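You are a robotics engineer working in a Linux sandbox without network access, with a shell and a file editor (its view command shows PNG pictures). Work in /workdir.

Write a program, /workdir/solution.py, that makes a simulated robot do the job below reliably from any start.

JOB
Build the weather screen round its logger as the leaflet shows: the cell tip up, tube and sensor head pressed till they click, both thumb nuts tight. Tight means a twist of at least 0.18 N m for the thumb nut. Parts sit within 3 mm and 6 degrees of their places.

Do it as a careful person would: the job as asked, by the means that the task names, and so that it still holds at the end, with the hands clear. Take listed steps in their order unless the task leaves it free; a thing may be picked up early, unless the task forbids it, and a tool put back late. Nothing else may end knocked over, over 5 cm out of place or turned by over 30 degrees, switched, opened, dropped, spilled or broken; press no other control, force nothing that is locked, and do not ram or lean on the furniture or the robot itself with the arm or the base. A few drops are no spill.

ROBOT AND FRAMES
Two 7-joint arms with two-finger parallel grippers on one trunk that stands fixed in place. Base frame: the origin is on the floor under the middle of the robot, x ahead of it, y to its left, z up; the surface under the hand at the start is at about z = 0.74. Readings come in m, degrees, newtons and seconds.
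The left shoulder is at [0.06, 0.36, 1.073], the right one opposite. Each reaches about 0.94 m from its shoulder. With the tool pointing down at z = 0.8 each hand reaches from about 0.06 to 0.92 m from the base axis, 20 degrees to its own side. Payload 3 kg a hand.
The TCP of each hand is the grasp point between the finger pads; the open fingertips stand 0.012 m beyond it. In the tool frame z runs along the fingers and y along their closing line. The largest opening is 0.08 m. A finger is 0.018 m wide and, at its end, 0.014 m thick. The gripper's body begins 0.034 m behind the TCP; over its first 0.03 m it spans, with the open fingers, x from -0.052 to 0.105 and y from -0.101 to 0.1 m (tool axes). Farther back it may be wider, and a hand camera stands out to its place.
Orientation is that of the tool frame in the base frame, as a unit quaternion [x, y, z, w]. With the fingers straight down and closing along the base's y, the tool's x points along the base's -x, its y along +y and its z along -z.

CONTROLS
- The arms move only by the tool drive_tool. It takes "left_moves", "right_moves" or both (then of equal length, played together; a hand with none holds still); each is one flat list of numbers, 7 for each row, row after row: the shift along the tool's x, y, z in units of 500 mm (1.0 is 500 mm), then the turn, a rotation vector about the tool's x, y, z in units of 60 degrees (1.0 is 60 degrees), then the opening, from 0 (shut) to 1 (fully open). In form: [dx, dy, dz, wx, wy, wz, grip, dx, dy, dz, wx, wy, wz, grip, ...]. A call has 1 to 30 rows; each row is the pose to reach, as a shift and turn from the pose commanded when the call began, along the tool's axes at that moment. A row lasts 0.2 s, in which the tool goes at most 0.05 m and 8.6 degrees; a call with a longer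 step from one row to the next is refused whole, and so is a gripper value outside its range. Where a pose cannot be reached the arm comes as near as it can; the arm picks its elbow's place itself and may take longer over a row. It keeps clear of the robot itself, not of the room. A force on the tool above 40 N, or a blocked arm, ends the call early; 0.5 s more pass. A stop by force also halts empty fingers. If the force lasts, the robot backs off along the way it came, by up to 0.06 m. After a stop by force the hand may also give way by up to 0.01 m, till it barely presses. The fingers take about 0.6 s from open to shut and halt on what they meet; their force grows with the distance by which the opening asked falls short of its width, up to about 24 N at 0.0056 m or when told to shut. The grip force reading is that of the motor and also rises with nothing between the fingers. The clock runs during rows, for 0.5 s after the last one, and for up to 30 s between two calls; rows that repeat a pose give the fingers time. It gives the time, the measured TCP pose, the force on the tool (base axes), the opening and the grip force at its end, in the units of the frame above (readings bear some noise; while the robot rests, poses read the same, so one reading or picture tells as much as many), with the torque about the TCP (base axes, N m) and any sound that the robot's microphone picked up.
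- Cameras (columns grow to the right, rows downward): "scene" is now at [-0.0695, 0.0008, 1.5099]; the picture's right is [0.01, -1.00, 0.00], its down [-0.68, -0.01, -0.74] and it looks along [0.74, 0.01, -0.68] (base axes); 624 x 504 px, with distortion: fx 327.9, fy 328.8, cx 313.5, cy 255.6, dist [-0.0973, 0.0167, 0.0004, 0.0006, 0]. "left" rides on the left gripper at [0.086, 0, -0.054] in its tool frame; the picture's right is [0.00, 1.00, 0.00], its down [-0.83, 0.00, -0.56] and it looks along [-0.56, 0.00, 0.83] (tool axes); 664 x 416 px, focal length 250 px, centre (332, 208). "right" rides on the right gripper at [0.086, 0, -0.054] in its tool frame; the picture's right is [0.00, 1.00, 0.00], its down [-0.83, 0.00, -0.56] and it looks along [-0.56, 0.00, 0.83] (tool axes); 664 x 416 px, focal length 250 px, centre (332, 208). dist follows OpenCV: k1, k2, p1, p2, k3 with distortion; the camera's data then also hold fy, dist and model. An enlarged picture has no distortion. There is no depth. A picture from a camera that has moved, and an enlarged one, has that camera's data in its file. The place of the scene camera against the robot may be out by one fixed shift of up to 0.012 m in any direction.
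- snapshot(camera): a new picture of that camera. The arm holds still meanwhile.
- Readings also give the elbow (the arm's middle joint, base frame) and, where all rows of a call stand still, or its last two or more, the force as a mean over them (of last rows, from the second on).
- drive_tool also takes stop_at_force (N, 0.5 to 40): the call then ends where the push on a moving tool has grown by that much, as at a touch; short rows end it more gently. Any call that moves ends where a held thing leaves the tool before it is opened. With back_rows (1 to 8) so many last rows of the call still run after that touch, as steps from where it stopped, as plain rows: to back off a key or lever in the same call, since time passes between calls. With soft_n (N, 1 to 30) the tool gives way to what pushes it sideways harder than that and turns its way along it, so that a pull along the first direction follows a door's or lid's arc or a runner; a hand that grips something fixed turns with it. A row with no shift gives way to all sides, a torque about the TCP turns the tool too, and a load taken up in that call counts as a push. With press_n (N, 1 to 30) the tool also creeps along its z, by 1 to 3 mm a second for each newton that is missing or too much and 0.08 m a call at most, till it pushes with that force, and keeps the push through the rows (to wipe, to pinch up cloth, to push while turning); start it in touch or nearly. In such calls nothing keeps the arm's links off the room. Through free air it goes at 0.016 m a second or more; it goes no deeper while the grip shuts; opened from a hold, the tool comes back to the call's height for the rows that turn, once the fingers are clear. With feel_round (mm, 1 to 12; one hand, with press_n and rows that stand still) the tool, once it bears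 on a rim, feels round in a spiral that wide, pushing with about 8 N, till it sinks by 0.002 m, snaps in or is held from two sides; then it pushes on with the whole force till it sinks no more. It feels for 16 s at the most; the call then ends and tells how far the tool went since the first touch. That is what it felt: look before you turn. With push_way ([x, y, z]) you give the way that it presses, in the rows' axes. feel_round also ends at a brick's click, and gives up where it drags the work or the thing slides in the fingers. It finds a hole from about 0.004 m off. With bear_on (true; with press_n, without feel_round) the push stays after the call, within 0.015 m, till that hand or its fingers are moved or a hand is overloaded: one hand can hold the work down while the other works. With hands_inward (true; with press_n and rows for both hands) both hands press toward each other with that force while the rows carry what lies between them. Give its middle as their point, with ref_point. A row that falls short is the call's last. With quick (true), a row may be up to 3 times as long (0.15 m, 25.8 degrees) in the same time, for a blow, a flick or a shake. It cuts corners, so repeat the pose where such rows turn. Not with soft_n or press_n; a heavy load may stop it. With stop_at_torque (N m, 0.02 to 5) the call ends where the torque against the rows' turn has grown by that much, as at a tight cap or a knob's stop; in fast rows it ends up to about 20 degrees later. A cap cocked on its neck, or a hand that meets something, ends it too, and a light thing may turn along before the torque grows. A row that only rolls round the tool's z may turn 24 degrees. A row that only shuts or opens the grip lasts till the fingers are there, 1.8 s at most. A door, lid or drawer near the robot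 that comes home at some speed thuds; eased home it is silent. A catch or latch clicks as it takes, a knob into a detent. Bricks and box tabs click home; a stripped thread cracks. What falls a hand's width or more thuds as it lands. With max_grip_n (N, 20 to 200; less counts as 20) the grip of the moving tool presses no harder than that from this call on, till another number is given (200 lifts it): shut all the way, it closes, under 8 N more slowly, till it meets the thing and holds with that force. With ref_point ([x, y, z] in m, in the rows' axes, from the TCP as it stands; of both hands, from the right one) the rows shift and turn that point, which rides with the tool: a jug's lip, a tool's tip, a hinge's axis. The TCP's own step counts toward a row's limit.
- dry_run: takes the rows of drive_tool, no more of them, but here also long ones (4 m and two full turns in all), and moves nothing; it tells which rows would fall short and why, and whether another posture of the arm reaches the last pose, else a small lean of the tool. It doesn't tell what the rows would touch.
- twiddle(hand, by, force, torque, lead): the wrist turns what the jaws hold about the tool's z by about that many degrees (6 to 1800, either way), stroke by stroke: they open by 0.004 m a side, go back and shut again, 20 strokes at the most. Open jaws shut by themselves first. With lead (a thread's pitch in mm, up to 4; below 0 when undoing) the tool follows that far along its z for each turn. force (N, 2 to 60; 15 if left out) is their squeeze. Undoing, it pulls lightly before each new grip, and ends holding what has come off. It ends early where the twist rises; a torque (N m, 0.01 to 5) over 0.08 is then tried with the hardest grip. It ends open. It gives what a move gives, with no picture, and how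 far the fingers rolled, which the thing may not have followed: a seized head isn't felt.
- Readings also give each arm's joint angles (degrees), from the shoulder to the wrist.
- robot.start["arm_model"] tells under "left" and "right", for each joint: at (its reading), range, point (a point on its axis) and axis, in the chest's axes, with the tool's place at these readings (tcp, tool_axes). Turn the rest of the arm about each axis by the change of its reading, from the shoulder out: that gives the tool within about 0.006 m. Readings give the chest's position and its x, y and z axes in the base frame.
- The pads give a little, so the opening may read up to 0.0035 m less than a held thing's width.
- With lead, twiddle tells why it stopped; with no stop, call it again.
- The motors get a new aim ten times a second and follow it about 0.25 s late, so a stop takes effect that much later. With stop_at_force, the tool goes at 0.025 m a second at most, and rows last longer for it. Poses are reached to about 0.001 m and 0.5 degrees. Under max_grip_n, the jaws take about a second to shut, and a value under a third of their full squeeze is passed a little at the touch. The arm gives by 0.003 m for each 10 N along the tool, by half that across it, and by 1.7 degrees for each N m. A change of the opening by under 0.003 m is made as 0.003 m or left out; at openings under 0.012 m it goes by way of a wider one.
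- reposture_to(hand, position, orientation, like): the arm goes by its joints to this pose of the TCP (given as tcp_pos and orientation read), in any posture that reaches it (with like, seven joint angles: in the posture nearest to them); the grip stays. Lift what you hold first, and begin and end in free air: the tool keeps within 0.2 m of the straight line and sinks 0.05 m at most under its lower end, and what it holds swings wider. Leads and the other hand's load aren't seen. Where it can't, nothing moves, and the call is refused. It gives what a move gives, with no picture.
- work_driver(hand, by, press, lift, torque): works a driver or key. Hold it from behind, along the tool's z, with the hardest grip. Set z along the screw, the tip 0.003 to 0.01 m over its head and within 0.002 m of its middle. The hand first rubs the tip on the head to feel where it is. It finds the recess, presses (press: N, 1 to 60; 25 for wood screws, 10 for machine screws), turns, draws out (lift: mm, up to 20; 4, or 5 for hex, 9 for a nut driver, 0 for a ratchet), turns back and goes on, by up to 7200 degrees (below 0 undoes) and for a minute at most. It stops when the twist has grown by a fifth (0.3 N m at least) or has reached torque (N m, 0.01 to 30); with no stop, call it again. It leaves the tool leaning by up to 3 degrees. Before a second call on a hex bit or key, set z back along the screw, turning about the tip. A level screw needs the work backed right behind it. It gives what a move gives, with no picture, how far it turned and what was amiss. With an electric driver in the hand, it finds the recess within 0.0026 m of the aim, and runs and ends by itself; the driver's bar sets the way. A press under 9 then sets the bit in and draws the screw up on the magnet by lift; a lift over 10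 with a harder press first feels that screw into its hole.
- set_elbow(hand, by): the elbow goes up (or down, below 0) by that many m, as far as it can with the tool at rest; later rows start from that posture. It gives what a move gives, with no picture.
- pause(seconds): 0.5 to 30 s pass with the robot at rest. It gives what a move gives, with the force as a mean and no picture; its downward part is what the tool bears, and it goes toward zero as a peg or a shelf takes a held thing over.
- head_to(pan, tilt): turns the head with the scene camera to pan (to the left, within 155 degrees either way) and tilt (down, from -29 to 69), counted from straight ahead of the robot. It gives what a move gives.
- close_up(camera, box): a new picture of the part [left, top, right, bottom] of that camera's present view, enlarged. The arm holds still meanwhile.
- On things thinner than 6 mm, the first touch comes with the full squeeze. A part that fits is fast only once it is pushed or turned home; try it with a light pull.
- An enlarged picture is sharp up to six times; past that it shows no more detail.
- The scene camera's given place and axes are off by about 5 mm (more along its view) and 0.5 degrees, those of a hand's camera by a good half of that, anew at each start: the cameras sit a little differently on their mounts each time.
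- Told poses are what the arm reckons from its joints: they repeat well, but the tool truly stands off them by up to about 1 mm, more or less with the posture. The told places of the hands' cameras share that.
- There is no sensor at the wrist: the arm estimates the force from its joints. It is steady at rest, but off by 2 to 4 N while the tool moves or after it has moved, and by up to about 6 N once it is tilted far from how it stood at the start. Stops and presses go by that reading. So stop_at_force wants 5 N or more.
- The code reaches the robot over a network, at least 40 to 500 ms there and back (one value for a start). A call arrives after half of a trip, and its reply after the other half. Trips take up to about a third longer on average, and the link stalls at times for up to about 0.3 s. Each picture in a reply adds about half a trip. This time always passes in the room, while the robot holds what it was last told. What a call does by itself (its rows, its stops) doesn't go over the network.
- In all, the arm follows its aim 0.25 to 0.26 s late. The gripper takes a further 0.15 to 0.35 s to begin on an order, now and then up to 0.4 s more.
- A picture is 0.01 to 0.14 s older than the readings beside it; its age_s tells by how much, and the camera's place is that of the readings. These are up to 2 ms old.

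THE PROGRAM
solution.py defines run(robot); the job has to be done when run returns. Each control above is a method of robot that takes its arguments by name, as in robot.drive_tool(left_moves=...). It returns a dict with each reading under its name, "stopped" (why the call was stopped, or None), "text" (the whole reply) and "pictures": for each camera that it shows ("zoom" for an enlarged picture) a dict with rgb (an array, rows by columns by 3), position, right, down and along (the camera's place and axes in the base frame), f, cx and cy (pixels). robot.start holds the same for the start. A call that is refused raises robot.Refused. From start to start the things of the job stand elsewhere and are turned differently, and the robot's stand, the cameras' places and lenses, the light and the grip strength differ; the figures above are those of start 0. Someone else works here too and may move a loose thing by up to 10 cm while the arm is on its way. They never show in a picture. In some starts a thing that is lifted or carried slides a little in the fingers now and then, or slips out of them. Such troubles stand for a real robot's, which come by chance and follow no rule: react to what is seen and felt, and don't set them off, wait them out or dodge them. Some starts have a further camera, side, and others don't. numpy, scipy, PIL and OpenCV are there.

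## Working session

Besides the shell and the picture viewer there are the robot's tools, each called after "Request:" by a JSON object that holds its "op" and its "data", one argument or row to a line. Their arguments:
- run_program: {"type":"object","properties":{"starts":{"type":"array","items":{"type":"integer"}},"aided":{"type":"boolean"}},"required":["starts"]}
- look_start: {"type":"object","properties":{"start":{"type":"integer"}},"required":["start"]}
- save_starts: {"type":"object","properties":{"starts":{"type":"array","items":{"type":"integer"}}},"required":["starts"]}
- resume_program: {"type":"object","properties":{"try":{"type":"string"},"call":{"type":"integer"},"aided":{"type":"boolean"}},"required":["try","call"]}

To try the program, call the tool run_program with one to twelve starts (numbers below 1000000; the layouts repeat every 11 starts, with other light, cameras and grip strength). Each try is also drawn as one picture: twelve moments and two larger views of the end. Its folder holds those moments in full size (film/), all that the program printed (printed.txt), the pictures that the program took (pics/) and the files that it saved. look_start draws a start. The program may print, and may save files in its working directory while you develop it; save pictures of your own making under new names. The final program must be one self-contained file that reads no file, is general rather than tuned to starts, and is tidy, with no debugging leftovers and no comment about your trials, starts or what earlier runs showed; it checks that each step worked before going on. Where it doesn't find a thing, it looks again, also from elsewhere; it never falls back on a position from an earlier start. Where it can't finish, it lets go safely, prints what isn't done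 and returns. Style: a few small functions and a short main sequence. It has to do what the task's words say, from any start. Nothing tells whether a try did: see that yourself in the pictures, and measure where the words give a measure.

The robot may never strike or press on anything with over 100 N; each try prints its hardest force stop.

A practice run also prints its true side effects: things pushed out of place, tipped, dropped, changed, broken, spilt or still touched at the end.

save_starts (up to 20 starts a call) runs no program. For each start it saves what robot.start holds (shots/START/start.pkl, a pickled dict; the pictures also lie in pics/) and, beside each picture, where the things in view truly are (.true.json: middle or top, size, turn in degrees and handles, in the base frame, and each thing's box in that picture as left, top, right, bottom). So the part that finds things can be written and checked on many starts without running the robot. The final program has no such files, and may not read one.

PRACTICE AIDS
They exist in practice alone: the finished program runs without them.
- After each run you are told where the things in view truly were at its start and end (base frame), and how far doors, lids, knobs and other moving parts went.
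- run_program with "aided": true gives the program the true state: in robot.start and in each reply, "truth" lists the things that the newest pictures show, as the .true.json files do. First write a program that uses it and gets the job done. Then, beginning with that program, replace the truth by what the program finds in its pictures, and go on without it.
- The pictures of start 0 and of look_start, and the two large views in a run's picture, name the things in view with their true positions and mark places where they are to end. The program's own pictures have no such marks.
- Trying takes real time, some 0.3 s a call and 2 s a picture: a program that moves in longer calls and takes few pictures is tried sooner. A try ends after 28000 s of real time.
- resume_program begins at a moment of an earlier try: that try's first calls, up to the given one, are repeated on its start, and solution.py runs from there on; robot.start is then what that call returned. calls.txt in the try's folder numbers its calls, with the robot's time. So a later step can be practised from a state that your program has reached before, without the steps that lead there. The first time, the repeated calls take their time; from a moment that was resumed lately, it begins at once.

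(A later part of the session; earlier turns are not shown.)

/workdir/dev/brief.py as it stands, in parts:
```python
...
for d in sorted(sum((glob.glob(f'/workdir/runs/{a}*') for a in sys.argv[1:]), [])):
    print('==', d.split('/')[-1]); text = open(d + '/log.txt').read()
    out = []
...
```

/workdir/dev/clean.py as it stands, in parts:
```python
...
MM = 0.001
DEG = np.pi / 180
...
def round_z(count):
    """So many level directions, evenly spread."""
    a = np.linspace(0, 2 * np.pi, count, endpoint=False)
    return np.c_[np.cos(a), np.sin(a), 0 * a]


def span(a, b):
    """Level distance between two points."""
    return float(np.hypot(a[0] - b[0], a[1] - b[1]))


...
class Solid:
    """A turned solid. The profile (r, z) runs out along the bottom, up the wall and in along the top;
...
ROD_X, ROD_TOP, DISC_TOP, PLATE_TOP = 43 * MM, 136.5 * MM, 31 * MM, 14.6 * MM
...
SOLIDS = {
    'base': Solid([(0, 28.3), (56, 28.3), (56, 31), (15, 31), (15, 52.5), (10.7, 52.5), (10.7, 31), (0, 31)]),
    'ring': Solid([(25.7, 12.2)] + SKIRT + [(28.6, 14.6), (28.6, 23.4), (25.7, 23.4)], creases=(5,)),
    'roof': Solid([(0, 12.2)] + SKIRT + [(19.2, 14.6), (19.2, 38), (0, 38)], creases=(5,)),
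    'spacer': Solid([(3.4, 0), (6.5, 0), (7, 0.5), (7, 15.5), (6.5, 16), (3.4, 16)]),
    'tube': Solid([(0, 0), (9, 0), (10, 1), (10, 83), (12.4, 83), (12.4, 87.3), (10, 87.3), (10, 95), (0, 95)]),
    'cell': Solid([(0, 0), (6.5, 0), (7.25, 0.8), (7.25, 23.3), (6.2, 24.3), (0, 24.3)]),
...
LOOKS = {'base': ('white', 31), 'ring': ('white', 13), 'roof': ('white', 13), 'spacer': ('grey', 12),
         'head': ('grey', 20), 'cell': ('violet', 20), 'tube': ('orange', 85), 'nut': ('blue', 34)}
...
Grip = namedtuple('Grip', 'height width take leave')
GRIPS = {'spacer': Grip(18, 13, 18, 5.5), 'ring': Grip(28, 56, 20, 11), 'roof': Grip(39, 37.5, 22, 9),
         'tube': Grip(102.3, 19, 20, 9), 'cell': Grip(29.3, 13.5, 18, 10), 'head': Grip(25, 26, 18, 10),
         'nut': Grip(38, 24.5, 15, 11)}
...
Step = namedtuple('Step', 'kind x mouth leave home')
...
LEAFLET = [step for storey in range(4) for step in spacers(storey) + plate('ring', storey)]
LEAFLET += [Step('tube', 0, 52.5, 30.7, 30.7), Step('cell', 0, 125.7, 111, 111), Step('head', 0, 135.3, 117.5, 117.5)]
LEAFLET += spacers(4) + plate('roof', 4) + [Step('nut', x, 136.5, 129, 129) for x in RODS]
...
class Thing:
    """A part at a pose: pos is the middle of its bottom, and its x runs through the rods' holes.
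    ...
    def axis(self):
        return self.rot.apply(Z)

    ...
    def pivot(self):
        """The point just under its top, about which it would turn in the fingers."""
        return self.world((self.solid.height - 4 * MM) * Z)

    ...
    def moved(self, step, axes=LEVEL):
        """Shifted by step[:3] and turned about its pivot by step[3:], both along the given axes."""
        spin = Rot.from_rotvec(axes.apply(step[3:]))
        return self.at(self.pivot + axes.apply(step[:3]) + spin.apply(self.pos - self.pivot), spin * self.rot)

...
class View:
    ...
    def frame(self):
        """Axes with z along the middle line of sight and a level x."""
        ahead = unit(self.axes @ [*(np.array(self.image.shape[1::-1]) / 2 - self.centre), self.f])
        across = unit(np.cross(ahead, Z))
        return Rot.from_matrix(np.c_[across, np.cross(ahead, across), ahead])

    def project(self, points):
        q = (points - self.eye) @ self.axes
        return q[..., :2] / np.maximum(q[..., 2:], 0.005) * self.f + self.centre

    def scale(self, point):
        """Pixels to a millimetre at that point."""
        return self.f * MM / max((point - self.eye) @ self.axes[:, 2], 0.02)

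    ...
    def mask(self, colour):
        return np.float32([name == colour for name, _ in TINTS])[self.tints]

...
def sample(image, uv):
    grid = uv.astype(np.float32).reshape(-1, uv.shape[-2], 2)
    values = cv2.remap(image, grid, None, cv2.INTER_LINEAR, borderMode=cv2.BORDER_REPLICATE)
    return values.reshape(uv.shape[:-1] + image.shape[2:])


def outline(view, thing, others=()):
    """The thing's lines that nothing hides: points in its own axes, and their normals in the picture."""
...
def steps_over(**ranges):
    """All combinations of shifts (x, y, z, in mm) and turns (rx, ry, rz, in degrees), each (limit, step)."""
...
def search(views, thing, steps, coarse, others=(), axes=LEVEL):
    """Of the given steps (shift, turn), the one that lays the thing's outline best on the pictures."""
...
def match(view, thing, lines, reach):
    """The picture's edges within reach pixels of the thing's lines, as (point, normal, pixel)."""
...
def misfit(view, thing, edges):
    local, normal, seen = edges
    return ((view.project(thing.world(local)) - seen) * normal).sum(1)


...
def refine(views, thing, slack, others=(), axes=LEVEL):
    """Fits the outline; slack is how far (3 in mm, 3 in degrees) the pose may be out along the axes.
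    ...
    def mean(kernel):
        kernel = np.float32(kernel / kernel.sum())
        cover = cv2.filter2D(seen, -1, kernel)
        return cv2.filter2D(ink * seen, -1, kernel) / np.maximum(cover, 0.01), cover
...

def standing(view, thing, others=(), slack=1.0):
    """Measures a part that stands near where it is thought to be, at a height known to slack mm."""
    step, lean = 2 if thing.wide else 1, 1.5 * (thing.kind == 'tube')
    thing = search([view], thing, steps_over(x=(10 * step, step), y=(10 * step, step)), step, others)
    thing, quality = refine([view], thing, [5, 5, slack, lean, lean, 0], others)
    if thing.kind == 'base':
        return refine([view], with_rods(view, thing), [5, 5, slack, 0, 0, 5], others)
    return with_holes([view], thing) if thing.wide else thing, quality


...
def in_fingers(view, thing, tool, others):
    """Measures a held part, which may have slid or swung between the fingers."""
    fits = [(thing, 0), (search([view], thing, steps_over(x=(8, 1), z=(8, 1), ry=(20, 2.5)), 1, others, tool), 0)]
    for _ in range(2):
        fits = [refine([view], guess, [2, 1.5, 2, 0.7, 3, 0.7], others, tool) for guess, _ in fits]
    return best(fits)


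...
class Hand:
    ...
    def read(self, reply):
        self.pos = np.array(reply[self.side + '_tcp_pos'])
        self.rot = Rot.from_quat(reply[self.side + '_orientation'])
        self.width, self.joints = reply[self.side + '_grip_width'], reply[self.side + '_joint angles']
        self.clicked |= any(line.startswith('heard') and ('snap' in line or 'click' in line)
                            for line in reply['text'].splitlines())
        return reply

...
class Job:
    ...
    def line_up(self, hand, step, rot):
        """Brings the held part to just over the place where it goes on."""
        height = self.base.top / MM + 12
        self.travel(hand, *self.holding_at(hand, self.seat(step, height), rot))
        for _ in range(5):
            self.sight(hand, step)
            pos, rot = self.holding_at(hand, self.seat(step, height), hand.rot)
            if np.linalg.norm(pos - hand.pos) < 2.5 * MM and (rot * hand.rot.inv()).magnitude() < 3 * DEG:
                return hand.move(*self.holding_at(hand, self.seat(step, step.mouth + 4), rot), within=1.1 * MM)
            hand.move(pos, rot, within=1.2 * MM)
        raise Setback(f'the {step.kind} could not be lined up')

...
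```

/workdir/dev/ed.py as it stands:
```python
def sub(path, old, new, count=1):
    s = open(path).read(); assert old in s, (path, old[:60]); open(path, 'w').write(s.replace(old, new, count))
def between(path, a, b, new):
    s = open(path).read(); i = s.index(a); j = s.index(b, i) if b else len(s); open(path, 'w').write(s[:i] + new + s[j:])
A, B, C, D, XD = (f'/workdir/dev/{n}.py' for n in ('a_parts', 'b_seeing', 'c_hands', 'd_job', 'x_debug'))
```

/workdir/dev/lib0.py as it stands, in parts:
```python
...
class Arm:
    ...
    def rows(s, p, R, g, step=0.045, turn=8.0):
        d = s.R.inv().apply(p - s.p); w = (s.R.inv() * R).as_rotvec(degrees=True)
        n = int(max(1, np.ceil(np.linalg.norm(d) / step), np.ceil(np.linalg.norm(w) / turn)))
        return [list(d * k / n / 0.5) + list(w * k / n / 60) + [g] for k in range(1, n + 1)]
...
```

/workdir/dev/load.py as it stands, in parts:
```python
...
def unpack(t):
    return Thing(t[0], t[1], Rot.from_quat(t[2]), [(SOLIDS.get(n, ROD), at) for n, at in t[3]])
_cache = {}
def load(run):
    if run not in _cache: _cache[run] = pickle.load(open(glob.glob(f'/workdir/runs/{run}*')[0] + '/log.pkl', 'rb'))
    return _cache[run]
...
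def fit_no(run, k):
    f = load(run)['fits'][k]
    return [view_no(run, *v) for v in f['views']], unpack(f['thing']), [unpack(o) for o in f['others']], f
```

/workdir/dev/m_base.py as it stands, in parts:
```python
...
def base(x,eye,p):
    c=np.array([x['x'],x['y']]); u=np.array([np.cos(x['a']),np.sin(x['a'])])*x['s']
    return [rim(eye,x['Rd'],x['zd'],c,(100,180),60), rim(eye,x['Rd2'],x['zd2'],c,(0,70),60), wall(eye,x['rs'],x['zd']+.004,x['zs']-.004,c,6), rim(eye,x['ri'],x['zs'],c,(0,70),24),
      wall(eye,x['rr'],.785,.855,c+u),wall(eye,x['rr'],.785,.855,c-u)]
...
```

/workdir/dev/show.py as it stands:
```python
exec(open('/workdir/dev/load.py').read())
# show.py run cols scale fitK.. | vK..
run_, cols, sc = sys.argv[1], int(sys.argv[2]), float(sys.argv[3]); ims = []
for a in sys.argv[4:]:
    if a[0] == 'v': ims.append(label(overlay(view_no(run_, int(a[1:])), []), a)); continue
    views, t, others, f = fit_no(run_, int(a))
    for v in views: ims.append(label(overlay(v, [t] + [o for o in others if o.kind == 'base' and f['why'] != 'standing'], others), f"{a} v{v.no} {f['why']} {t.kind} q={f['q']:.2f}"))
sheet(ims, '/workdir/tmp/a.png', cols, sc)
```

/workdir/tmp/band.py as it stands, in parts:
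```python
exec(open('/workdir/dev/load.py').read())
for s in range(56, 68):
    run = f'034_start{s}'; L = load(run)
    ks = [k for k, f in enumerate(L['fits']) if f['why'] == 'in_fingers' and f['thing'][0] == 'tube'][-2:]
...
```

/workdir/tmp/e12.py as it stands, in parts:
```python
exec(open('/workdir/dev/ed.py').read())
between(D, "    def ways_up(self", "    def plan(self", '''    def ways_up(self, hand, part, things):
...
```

View /workdir/tmp/a.png

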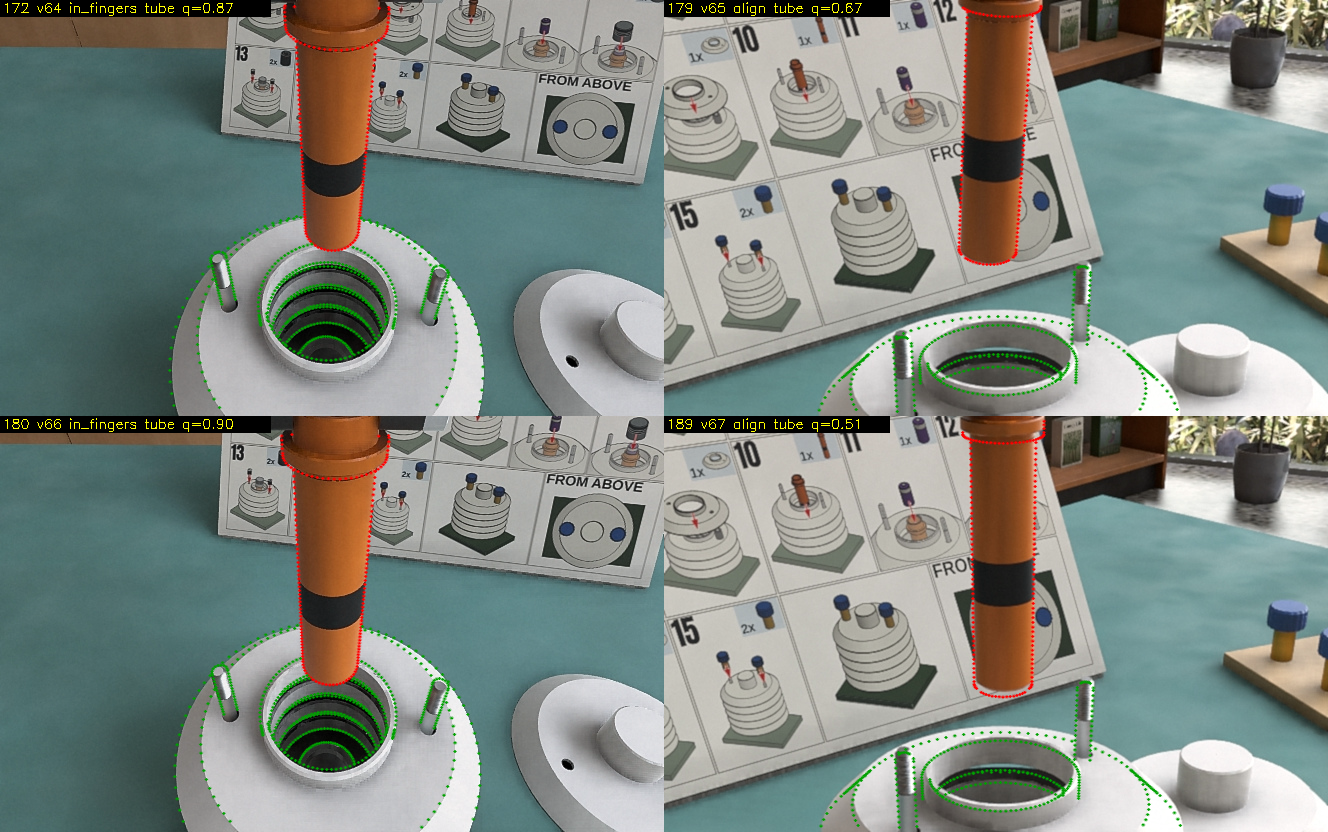

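```bash
cd /workdir && cat > tmp/tubefit.py <<'EOF'
exec(open('/workdir/dev/load.py').read())
def solid(p):
    r, b0, b1, c0, c1, cr, top, ch = p
    return Solid([(0, 0), (r - ch, 0), (r, ch), (r, b0), (r, b1), (r, c0), (cr, c0), (cr, c1), (r, c1), (r, top), (0, top)], creases=(3, 4))
cases = []
for s in range(56, 68):
    run = f'034_start{s}'; L = load(run); F = L['fits']
    ks = [k for k, f in enumerate(F) if f['why'] == 'align' and f['thing'][0] == 'tube']
    for a, b in zip(ks[::2], ks[1::2]):
        (v0,), t, o, f = fit_no(run, a); (v1,), *_ = fit_no(run, b)
        cases.append([s, [v0, v1], t, o, [3, 3, 3, 3, 3, 0]])
    k = [k for k, f in enumerate(F) if f['why'] == 'standing' and f['thing'][0] == 'tube'][-1]
    vs, t, o, f = fit_no(run, k); t.pos[2] = 0.749
    cases.append([s, vs, t, o, [5, 5, 0.5, 1.5, 1.5, 0]])
    _cache.clear()
p = np.array([10, 30.2, 43.8, 83, 87.3, 12.4, 95, 1.0])
for it in range(5):
    SOLIDS['tube'] = solid(p); rows = []; qs = []
    for c in cases:
        t = Thing('tube', c[2].pos, c[2].rot)
        if it == 0: t = search(c[1], t, steps_over(x=(4, 1), z=(4, 1), ry=(4, 1)), 1, c[3])
        t, q = refine(c[1], t, c[4], c[3]); c[2] = t; qs.append(q)
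        for v in c[1]:
            e = match(v, t, outline(v, t, c[3]), max(1.6, 0.9 * v.scale(t.pivot)))
            rows.append((c, v, e))
    # linear solve: profile and poses together
    rz0 = SOLIDS['tube'].rz; J = []; R = []
    D = [(solid(p + 0.1 * np.eye(8)[i]).rz - rz0) / 0.1 for i in range(8)]
    for c, v, (local, n, seen) in rows:
        t = c[2]; r = np.hypot(local[:, 0], local[:, 1]); z = local[:, 2]
        d = np.hypot(r[:, None] - rz0[:, 0], (z[:, None] - rz0[:, 1]) * 0.01); kk = d.argmin(1)
        e0 = misfit(v, t, (local, n, seen)); cols = np.zeros((len(e0), 8 + 6 * len(cases)))
        for i in range(8):
            l2 = local + np.c_[local[:, :2] / r[:, None] * D[i][kk, :1], D[i][kk, 1]] * 0.1
            cols[:, i] = (misfit(v, t, (l2, n, seen)) - e0) / 0.1
        ci = [i for i, x in enumerate(cases) if x is c][0]
        for i in range(6):
            st = np.zeros(6); st[i] = c[4][i] * (MM if i < 3 else DEG) * 0.01
            cols[:, 8 + 6 * ci + i] = (misfit(v, t.moved(st), (local, n, seen)) - e0) / 0.01
        w = 1 / np.sqrt(1 + (e0 / 1.0) ** 2); J.append(cols * w[:, None]); R.append(e0 * w)
    J = np.concatenate(J + [np.eye(J[0].shape[1]) * 2]); R = np.concatenate(R + [np.zeros(J.shape[1])])
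    x = np.linalg.lstsq(J, -R, rcond=None)[0]; p = p + x[:8]
    for i, c in enumerate(cases): c[2] = c[2].moved(x[8 + 6 * i:14 + 6 * i] * np.array(c[4]) * np.repeat([MM, DEG], 3))
    print(np.round(p, 2).tolist(), 'q %.3f' % np.mean(qs))
for c, q in zip(cases, qs): print(c[0], len(c[1]), c[2].pos * 1000, c[2].axis[:2] / DEG, round(q, 2))
EOF
python tmp/tubefit.py
```

```text
[9.99, 30.07, 43.81, 82.91, 86.89, 12.55, 94.53, 1.16] q 0.731
[9.98, 29.98, 43.77, 82.81, 86.51, 12.63, 94.2, 1.19] q 0.773
[9.98, 29.9, 43.7, 82.7, 86.24, 12.66, 93.96, 1.14] q 0.784
[9.97, 29.81, 43.61, 82.59, 86.04, 12.67, 93.77, 1.03] q 0.784
[9.97, 29.74, 43.54, 82.5, 85.9, 12.67, 93.62, 0.92] q 0.785
56 2 [784.6  -9.2 893.8] [-4.2  0.4] 0.71
56 2 [777.7  -8.6 891.1] [0.4 0.1] 0.69
56 1 [ 863.1 -453.5  749.5] [ 0. -0.] 0.83
57 2 [746.7 -23.3 891.5] [-0.4  0.3] 0.78
57 1 [ 893.  -401.9  750.9] [ 0.2 -0.1] 0.78
58 2 [770.9 -17.2 891.4] [-0.5  0.3] 0.85
58 1 [ 878.5 -469.7  749.6] [0.5 0. ] 0.79
59 2 [749.4 -11.3 891.3] [-1.3 -0.8] 0.75
59 1 [ 903.7 -400.   749. ] [-0.1  0. ] 0.82
60 2 [742.4  -7.4 889. ] [ 3.  -0.3] 0.85
60 1 [ 888.  -427.4  750.6] [ 0.3 -0. ] 0.76
61 2 [791.1 -19.4 891.3] [-2.4 -0.5] 0.69
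61 1 [ 950.6 -394.5  750.5] [ 0.6 -0.1] 0.81
62 2 [748.6 -10.3 889.9] [-2.1 -0.1] 0.8
62 1 [ 888.3 -460.3  750.2] [ 0.1 -0. ] 0.82
63 2 [743.8 -28.6 891.5] [-2.3 -0.4] 0.78
63 2 [742.  -29.6 889.9] [0.6 0.3] 0.85
63 2 [744.6 -28.6 889. ] [-2.7 -0.4] 0.8
63 1 [ 872.3 -450.9  750.6] [0.2 0.1] 0.83
64 2 [760.7 -24.3 893.3] [-3.4 -0.3] 0.71
64 2 [752.6 -25.1 888.3] [ 1.4 -0. ] 0.74
64 1 [ 888.9 -442.4  750.3] [ 0. -0.] 0.81
65 2 [743.9 -18.3 893.3] [-1.   0.2] 0.75
65 2 [744.5 -17.9 889.3] [-2.8 -0.2] 0.72
65 1 [ 893.9 -427.1  749.2] [0.3 0. ] 0.79
66 2 [769.4 -22.5 891.8] [-3.2  0.7] 0.92
66 2 [762.6 -22.7 889.7] [0.9 0. ] 0.89
66 1 [ 877.8 -410.3  750.4] [ 0.1 -0. ] 0.8
67 2 [780.9  -6.8 894.8] [-1.5 -0.1] 0.64
67 1 [ 863.4 -452.6  749.2] [ 0. -0.] 0.77
```

```bash
cd /workdir && python - <<'EOF'
exec(open('dev/ed.py').read())
sub(A, """    'tube': Solid([(0, 0), (9, 0), (10, 1), (10, 83), (12.4, 83), (12.4, 87.3), (10, 87.3), (10, 95), (0, 95)]),""",
"""    'tube': Solid([(0, 0), (8.9, 0), (10, 1.1), (10, 30), (10, 43.8), (10, 82.7), (12.7, 82.7), (12.7, 86.2),
                   (10, 86.2), (10, 94), (0, 94)], creases=(3, 4)),""")
sub(A, "Grip(102.3, 19", "Grip(101.3, 19")
sub(A, "Step('tube', 0, 52.5, 30.7, 30.7), Step('cell', 0, 125.7, 111, 111)", "Step('tube', 0, 52.5, 31, 31), Step('cell', 0, 125, 111, 111)")
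sub(D, "        height = self.base.top / MM + 12\n", "        height = ROD_TOP / MM + 12\n")
EOF
cat > tmp/tube2.py <<'EOF'
exec(open('/workdir/dev/load.py').read())
for s in range(56, 68):
    run = f'034_start{s}'; L = load(run); F = L['fits']
    for k, f in enumerate(F):
        if f['why'] == 'standing' and f['thing'][0] == 'tube':
            (v,), t, o, f = fit_no(run, k); st = unpack(f['start']); out = []
            for dx in (-8, 0, 8):
                g = Thing('tube', np.r_[t.pivot[:2] + [dx * MM, 0], 0.7495]); r, q = standing(v, g, o, 0.5); out.append(f'{r.pivot * 1000} {r.axis[:2] / DEG} {q:.2f}')
            print(s, k, 'hover', *out)
    ks = [k for k, f in enumerate(F) if f['why'] == 'align' and f['thing'][0] == 'tube']
    for a, b in zip(ks[::2], ks[1::2]):
        (v0,), t, o, f = fit_no(run, a); (v1,), *_ = fit_no(run, b)
        tool = v0.hands[0][1]
        r, q = in_fingers(v0, t, tool, o); j, qj = refine([v0, v1], r, [3, 3, 3, 3, 3, 0], o)
        print(s, '   own', r.pos * 1000, r.axis[:2] / DEG, round(q, 2), 'joint', (j.pos - r.pos) * 1000, (j.axis - r.axis)[:2] / DEG, round(qj, 2))
    _cache.clear()
EOF
python tmp/tube2.py
```

```text
56 168 hover [ 863.4 -453.6  839.1] [ 0.1 -0. ] 0.83 [ 863.4 -453.6  839.1] [ 0.1 -0. ] 0.83 [ 863.4 -453.6  839.1] [ 0.1 -0. ] 0.82
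56    own [784.5  -9.2 890.6] [-3.8  0.3] 0.97 joint [ 0.3  0.  -0.1] [-0.3 -0. ] 0.71
56    own [777.5  -8.6 888.2] [0.8 0.1] 0.91 joint [-0.2  0.   0.4] [-0.2 -0. ] 0.65
57 177 hover [ 893.9 -402.   840.2] [ 0.5 -0.1] 0.79 [ 893.9 -402.   840.2] [ 0.5 -0.1] 0.79 [ 893.9 -402.   840.2] [ 0.5 -0.1] 0.79
57    own [747.4 -23.3 889.7] [-0.6  0.3] 0.92 joint [-0.7 -0.   1.7] [0.2 0. ] 0.76
58 168 hover [ 879.5 -469.6  839.2] [0.6 0. ] 0.79 [ 879.6 -469.6  839.2] [0.6 0. ] 0.79 [ 879.6 -469.6  839.2] [0.6 0. ] 0.79
58    own [771.5 -17.2 889.5] [0.3 0.3] 0.89 joint [-0.6 -0.   1.7] [-0.7 -0. ] 0.82
59 188 hover [ 903.7 -400.   838.7] [0. 0.] 0.82 [ 903.7 -400.   838.7] [0. 0.] 0.82 [ 903.7 -400.   838.7] [0. 0.] 0.82
59    own [749.4 -11.4 890.7] [-1.2 -0.8] 0.96 joint [ 0.1 -0.   0.4] [-0.  0.] 0.78
60 166 hover [ 889.  -427.5  840. ] [ 0.5 -0. ] 0.76 [ 889.  -427.5  840. ] [ 0.5 -0. ] 0.75 [ 889.  -427.5  840. ] [ 0.5 -0. ] 0.75
60    own [742.3  -7.4 889.1] [ 3.4 -0.3] 0.94 joint [ 0.2 -0.  -0.2] [-0.5  0. ] 0.85
61 199 hover [ 951.9 -394.7  839.1] [-0.9 -0. ] 0.64 [ 953.7 -394.8  839.4] [ 1.5 -0.1] 0.70 [ 969.7 -393.   839.2] [ 1.5 -0. ] 0.38
61 201 hover [ 967.8 -399.7  839.7] [ 2.4 -0.1] 0.59 [ 975.5 -402.   839.5] [-0.8  0.9] 0.42 [ 975.7 -402.1  839.5] [-0.6  0.8] 0.42
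61 203 hover [1035.4 -425.4  839.6] [ 1.3 -0.3] 0.41 [1035.4 -425.4  839.6] [ 1.3 -0.3] 0.41 [1046.8 -428.7  839.6] [0.4 0.4] 0.45
61 205 hover [ 955.  -395.9  839.4] [ 0.2 -0. ] 0.79 [ 955.  -395.9  839.4] [ 0.2 -0. ] 0.79 [ 955.  -395.9  839.4] [ 0.2 -0. ] 0.79
61 206 hover [ 953.4 -394.6  839.2] [ 1.3 -0.1] 0.70 [ 953.4 -394.6  839.2] [ 1.3 -0.1] 0.70 [ 953.4 -394.6  839.1] [ 1.4 -0.1] 0.71
61 208 hover [ 967.7 -399.4  839.7] [ 2.3 -0.1] 0.64 [ 970.2 -400.5  839.7] [ 1.6 -0.2] 0.42 [ 976.7 -402.1  839.5] [0.1 0.6] 0.45
61 210 hover [1034.3 -429.5  839.5] [0.7 0.6] 0.49 [1034.4 -422.9  839.5] [ 0.1 -0.3] 0.36 [1047.1 -428.5  839.6] [0.4 0.3] 0.52
61 212 hover [ 954.9 -395.7  839.4] [ 0.2 -0.1] 0.77 [ 954.9 -395.7  839.4] [ 0.2 -0.1] 0.77 [ 967.7 -399.5  839.7] [ 2.3 -0.1] 0.65
61 214 hover [ 953.6 -394.6  839.4] [ 2.  -0.1] 0.75 [ 953.6 -394.6  839.4] [ 2.  -0.1] 0.75 [ 953.6 -394.6  839.4] [ 2.  -0.1] 0.75
61    own [790.8 -19.4 891. ] [-2.2 -0.5] 0.9 joint [ 0.2  0.  -0. ] [-0.2 -0. ] 0.67
62 176 hover [ 888.8 -460.3  839.6] [ 0.3 -0. ] 0.81 [ 888.8 -460.3  839.6] [ 0.3 -0. ] 0.81 [ 888.8 -460.3  839.6] [ 0.3 -0. ] 0.81
62    own [748.1 -10.4 889.7] [-1.9 -0.1] 0.94 joint [0.6 0.  0. ] [-0.2 -0. ] 0.8
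63 187 hover [ 873.2 -450.7  839.9] [0.5 0.1] 0.82 [ 873.2 -450.7  839.9] [0.5 0.1] 0.82 [ 873.2 -450.7  839.9] [0.5 0.1] 0.82
63    own [743.8 -28.6 890.5] [-2.  -0.4] 0.93 joint [0.1 0.  0.8] [-0.3 -0. ] 0.79
63    own [742.2 -29.7 888.9] [0.8 0.3] 0.91 joint [-0.2  0.   0.8] [-0.1 -0. ] 0.87
63    own [744.6 -28.7 888.2] [-2.4 -0.4] 0.92 joint [0.1 0.  0.7] [-0.3 -0. ] 0.79
64 168 hover [ 889.4 -442.4  839.7] [ 0.3 -0. ] 0.81 [ 889.4 -442.4  839.7] [ 0.3 -0. ] 0.81 [ 889.4 -442.4  839.7] [ 0.3 -0. ] 0.81
64    own [760.9 -24.3 890. ] [-3.3 -0.3] 0.94 joint [-0.1 -0.   0.1] [ 0. -0.] 0.71
64    own [752.7 -25.1 887.8] [1.5 0. ] 0.9 joint [-0.1 -0.   0.2] [-0.1 -0. ] 0.73
65 166 hover [ 894.5 -427.1  838.9] [0.4 0. ] 0.81 [ 894.5 -427.1  838.9] [0.4 0. ] 0.81 [ 894.5 -427.1  838.9] [0.4 0. ] 0.81
65    own [744.7 -18.3 890.4] [-0.8  0.2] 0.9 joint [-0.9 -0.   1. ] [-0.1 -0. ] 0.72
65    own [744.6 -17.9 887.1] [-2.4 -0.2] 0.93 joint [-0.2 -0.   0.2] [-0.2 -0. ] 0.74
66 175 hover [ 878.1 -410.9  839.6] [ 0.3 -0.1] 0.80 [ 878.1 -410.9  839.6] [ 0.3 -0.1] 0.80 [ 878.1 -410.9  839.6] [ 0.3 -0.1] 0.80
66 185 hover [ 878.4 -410.4  839.8] [ 0.3 -0. ] 0.82 [ 878.4 -410.4  839.8] [ 0.3 -0. ] 0.82 [ 878.4 -410.4  839.8] [ 0.3 -0. ] 0.82
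66    own [769.6 -22.5 891.3] [-3.1  0.8] 0.94 joint [-0.2 -0.   0.2] [-0.  0.] 0.92
66    own [762.8 -22.8 888.9] [1.1 0.1] 0.94 joint [-0.2  0.   0.6] [-0.2 -0. ] 0.89
67 188 hover [ 863.4 -452.7  838.9] [ 0.1 -0.1] 0.75 [ 863.4 -452.7  838.9] [ 0.1 -0.1] 0.75 [ 863.4 -452.7  838.9] [ 0.1 -0.1] 0.75
67    own [781.3  -6.7 890.3] [-1.2 -0.2] 0.89 joint [0.1 0.  0.2] [-0.5 -0. ] 0.61
```

```bash
cd /workdir && grep -B2 "slipped out" runs/0[23]*/log.txt | grep -v "^--" | grep -v "^runs/02[5-9]\|^runs/03[0-3]" | sed 's/runs\///; s/\/log.txt//; s/the commanded pose is now the measured one//' | cut -c1-190; python dev/show.py 034_start57 2 0.8 v159 v161
```

```text
020_start44- 557.1   fit162 v[109] standing q=0.88 spacer [ 612.8 -325.7  750.4] tilt [0. 0.] yaw 0.0
020_start44- 560.5   lower 18.1 -> 18.8
020_start44: 563.2 SETBACK the spacer slipped out of the fingers call 395
020_start44- 706.0 SETBACK the ring did not go on call 492
020_start44- 713.4    #496 left [670.9 379.9 783.4] w 0.0 F [0.4, 0.2, -0.5] ['stopped in row 5 (left hand): the held thing left the tool; ']
020_start44: 713.4 SETBACK the ring slipped out of the fingers call 496
020_start44-1021.9 SETBACK the right hand did not get where it was sent (None) call 723
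020_start44-1025.2 SETBACK the right hand did not get where it was sent (None) call 727
020_start44:1026.7 SETBACK the spacer slipped out of the fingers call 728
020_start49- 146.4   lower 9.1 -> 8.9
020_start49- 148.7    #102 left [742.8 -10.9 878.8] w 2.4 F [-1.1, -1.6, 0.2] ['stopped in row 7 (left hand): the held thing left the tool; ']
020_start49: 148.7 SETBACK the ring slipped out of the fingers call 102
020_start49- 269.0   lower 11.5 -> 11.5
020_start49- 273.3    #187 left [672.2 339.6 920.1] w 41.8 F [-0.5, 0.4, -0.5] ['stopped in row 3 (left hand): the held thing left the tool; ']
020_start49: 273.3 SETBACK the ring slipped out of the fingers call 187
020_start49- 309.2   lower 11.8 -> 11.5
020_start49- 313.9    #213 left [673.8 340.1 927.3] w 0.0 F [-0.3, 0.9, -0.3] ['stopped in row 5 (left hand): the held thing left the tool; ']
020_start49: 313.9 SETBACK the ring slipped out of the fingers call 213
020_start50- 329.0   fit68 v[49] standing q=0.74 ring [665.3 337.5 740. ] tilt [0. 0.] yaw 82.6
020_start50- 332.3   lower 11.7 -> 12.1
020_start50: 335.8 SETBACK the ring slipped out of the fingers call 215
020_start53- 248.1   lower 12.3 -> 12.1
020_start53- 253.0    #150 left [670.2 172.4 920.7] w 2.0 F [0.3, 0.3, 1.1] ['stopped in row 3 (left hand): the held thing left the tool; ']
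020_start53: 253.0 SETBACK the ring slipped out of the fingers call 150
020_start53- 632.7   lower 16.9 -> 17.1
020_start53- 637.4    #376 right [ 661.5 -406.8  908.7] w 0.0 F [-1.4, 1.5, 0.4] ['stopped in row 3 (right hand): the held thing left the tool; ']
020_start53: 637.4 SETBACK the spacer slipped out of the fingers call 376
020_start54- 148.6   lower 11.5 -> 11.8
020_start54- 151.8    #104 left [646.2 150.9 800.5] w 45.5 F [-0.2, 0.8, -0.7] ['stopped in row 4 (left hand): the held thing left the tool; ']
020_start54: 151.8 SETBACK the ring slipped out of the fingers call 104
020_start55- 129.5   lower 12.8 -> 12.7
020_start55- 133.0    #90 left [818.4 161.2 800. ] w 40.7 F [1.1, -0.7, -0.5] ['stopped in row 4 (left hand): the held thing left the tool; ']
020_start55: 133.0 SETBACK the ring slipped out of the fingers call 90
024_start55- 426.3   lower 14.7 -> 14.6
024_start55- 429.2    #298 right [ 878.1 -410.9  880.2] w 0.0 F [-0.4, 0.0, 0.0] ['stopped in row 4 (right hand): the held thing left the tool; ']
024_start55: 429.2 SETBACK the tube slipped out of the fingers call 298
034_start57- 302.6   lower 16.5 -> 16.8
034_start57- 309.5    #173 right [ 696.3 -158.8  922.5] w 0.0 F [-0.7, 0.2, 0.6] ['heard: thud, thud', 'stopped in row 4 (right hand): the held thing left the tool; ']
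034_start57: 309.5 SETBACK the spacer slipped out of the fingers call 173
034_start62- 558.1   lower 18.2 -> 18.2
034_start62- 562.2    #391 right [ 859.  -217.1  940.8] w 0.0 F [0.5, 0.3, -1.5] ['stopped in row 5 (right hand): the held thing left the tool; ']
034_start62: 562.2 SETBACK the roof slipped out of the fingers call 391
034_start63- 651.0   lower 17.6 -> 17.7
034_start63- 653.9    #445 right [ 891.2 -393.6  817.5] w 0.0 F [-2.6, 0.9, -1.3] ['stopped in row 4 (right hand): the held thing left the tool; ']
034_start63: 653.9 SETBACK the nut slipped out of the fingers call 445
034_start66- 469.1   lower 14.2 -> 13.8
034_start66- 473.6    #273 left [670.8 380.5 805.6] w 0.0 F [-2.0, 1.1, -0.4] ['stopped in row 1 (left hand): the held thing left the tool; ']
034_start66: 473.6 SETBACK the ring slipped out of the fingers call 273
034_start66- 562.1   lower 13.3 -> 13.5
034_start66- 565.4    #320 right [ 878.8 -410.8  880.1] w 0.0 F [-0.5, -0.8, 0.5] ['stopped in row 4 (right hand): the held thing left the tool; ']
034_start66: 565.4 SETBACK the tube slipped out of the fingers call 320
034_start66- 804.6   lower 17.3 -> 17.0
034_start66- 809.5    #460 right [ 805.1 -225.6  941.2] w 0.0 F [0.0, -0.9, 0.8] ['stopped in row 5 (right hand): the held thing left the tool; ']
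034_start66: 809.5 SETBACK the roof slipped out of the fingers call 460
```

View /workdir/tmp/a.png

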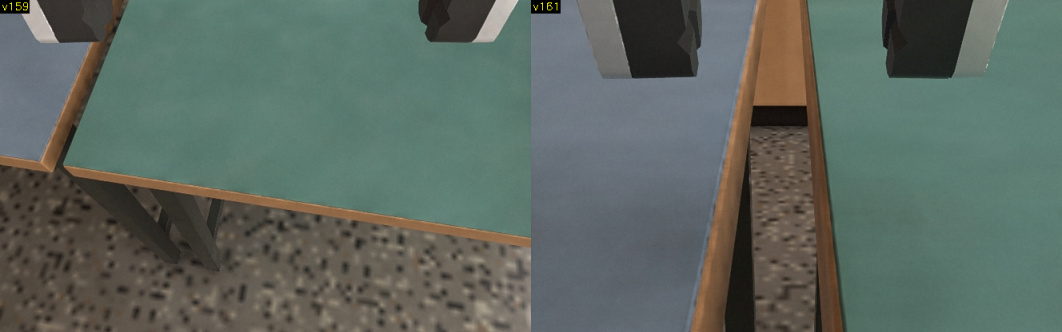

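```bash
cd /workdir && cat > tmp/fp.py <<'EOF'
exec(open('/workdir/dev/load.py').read())
for run in sys.argv[1:]:
    L = load(run); seen = []
    for k, f in enumerate(L['fits']):
        if f['why'] != 'toppled' or f['q'] < 0.58: continue
        (v,), t, o, f = fit_no(run, k)
        true = span(t.middle, [0.905, -0.268]) < 0.01
        m = v.mask(LOOKS[t.kind][0])
        R = np.hypot(t.solid.radius, t.solid.height / 2)
        ring = lambda r: sample(m, v.project(t.middle + v.frame.apply(round_z(24)) * r)).mean()
        dark = lambda r: sample(np.float32(v.tints == 0), v.project(t.middle + v.frame.apply(round_z(24)) * r)).mean()
        key = (true, round(f['q'], 2), round(ring(0.6 * t.solid.radius), 2), round(ring(1.3 * R), 2), round(dark(0.6 * t.solid.radius), 2), round(v.scale(t.middle), 1))
        if true or key[2] > 0.6 and key[3] < 0.45: print(run, k, t.kind, t.middle * 1000, [float(x).__round__(2) for x in key])
EOF
python tmp/fp.py 034_start57; ls runs | tail -30 | tr '\n' ' '; ls -la runs/03[0-3]*/log.pkl
```

```text
034_start57 178 tube [ 894.2 -402.1  798.3] [0.0, 0.6, 1.0, 0.0, 0.0, 3.0]
034_start57 192 cell [ 782.2 -355.8  760. ] [0.0, 0.89, 0.62, 0.0, 0.05, 1.3]
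034_start57 194 cell [ 782.1 -355.8  760.1] [0.0, 0.85, 0.63, 0.0, 0.04, 1.3]
034_start57 245 spacer [ 906.3 -267.4  746. ] [1.0, 0.96, 1.0, 0.0, 0.58, 1.3]
034_start57 294 spacer [ 906.5 -267.6  746.3] [1.0, 0.99, 1.0, 0.0, 0.64, 1.3]
034_start57 296 spacer [707.6  49.6 748.5] [0.0, 0.66, 1.0, 0.16, 1.0, 1.5]
034_start57 332 spacer [ 906.2 -268.1  746.8] [1.0, 1.0, 1.0, 0.0, 0.59, 1.5]
034_start57 354 spacer [ 906.3 -267.4  746.4] [1.0, 0.97, 1.0, 0.0, 0.54, 1.3]
034_start57 367 spacer [695.5 -28.1 747.4] [0.0, 0.62, 0.91, 0.25, 0.56, 1.3]
034_start57 387 spacer [ 906.3 -268.5  746.8] [1.0, 1.0, 1.0, 0.0, 0.62, 1.5]
034_start57 445 spacer [ 906.2 -267.9  746.4] [1.0, 0.97, 1.0, 0.0, 0.55, 1.3]
034_start57 480 spacer [ 906.3 -268.2  746.8] [1.0, 1.0, 1.0, 0.0, 0.62, 1.5]
034_start57 512 spacer [ 904.7 -267.5  748.2] [1.0, 0.91, 1.0, 0.21, 1.0, 1.4]
034_start57 520 spacer [1018.3  629.8  756.5] [0.0, 0.63, 0.72, 0.33, 0.27, 1.2]
034_start57 556 spacer [ 906.5 -267.9  746.3] [1.0, 0.97, 1.0, 0.0, 0.52, 1.3]
034_start57 579 spacer [696.9 -35.6 747.6] [0.0, 0.62, 0.67, 0.21, 0.47, 1.2]
034_start57 589 spacer [ 906.7 -268.7  746.3] [1.0, 1.0, 1.0, 0.0, 0.61, 1.5]
034_start57 617 spacer [710.1 637.2 749.1] [0.0, 0.69, 1.0, 0.38, 0.22, 6.5]
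034_start57 619 spacer [705.2 637.8 749.5] [0.0, 0.59, 1.0, 0.37, 0.18, 7.1]
034_start57 639 spacer [ 906.3 -267.6  746.2] [1.0, 0.97, 1.0, 0.0, 0.57, 1.3]
034_start57 655 spacer [694.  -27.  748.7] [0.0, 0.61, 1.0, 0.23, 0.48, 1.3]
034_start57 669 spacer [699.6 -17.4 747.4] [0.0, 0.65, 0.72, 0.4, 0.52, 1.2]
034_start57 675 spacer [ 906.4 -268.5  746.8] [1.0, 1.0, 1.0, 0.0, 0.61, 1.5]
034_start57 703 spacer [709.8 635.7 752.5] [0.0, 0.65, 1.0, 0.38, 0.26, 5.9]
034_start57 705 spacer [702.1 637.9 753.8] [0.0, 0.68, 1.0, 0.38, 0.03, 7.2]
034_start57 737 spacer [ 906.3 -267.5  746.3] [1.0, 0.97, 1.0, 0.0, 0.58, 1.3]
034_start57 751 spacer [697.8 -23.9 747.7] [0.0, 0.67, 0.63, 0.26, 0.51, 1.3]
034_start57 759 spacer [699.1 -13.6 748.4] [0.0, 0.65, 0.85, 0.43, 0.55, 1.2]
034_start57 763 spacer [ 642.4 -160.7  747.6] [0.0, 0.6, 0.68, 0.39, 0.68, 1.2]
034_start57 767 spacer [ 906.4 -268.4  746.6] [1.0, 1.0, 1.0, 0.0, 0.62, 1.5]
034_start57 802 spacer [1020.8  629.5  756.7] [0.0, 0.69, 0.81, 0.33, 0.2, 1.2]
034_start57 844 spacer [ 906.6 -267.6  746.2] [1.0, 0.95, 1.0, 0.0, 0.57, 1.3]
034_start57 881 spacer [ 906.3 -268.3  746.7] [1.0, 1.0, 1.0, 0.0, 0.62, 1.5]
034_start57 911 spacer [ 904.9 -267.7  748. ] [1.0, 0.94, 1.0, 0.21, 1.0, 1.4]
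020_start54 020_start55 021_start52 022_start52 023_start52 024_start44 024_start49 024_start50 024_start55 025_start50 026_start50 027_start50 028_start50 029_start50 030_start50 031_start50 032_start50 033_start50 034_start56 034_start57 034_start58 034_start59 034_start60 034_start61 034_start62 034_start63 034_start64 034_start65 034_start66 034_start67 -rw-r--r-- 1 agent agent 31598335 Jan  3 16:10 runs/030_start50/log.pkl
-rw-r--r-- 1 agent agent 33481201 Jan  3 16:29 runs/031_start50/log.pkl
-rw-r--r-- 1 agent agent  9794186 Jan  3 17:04 runs/032_start50/log.pkl
-rw-r--r-- 1 agent agent  2249899 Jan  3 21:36 runs/033_start50/log.pkl
```

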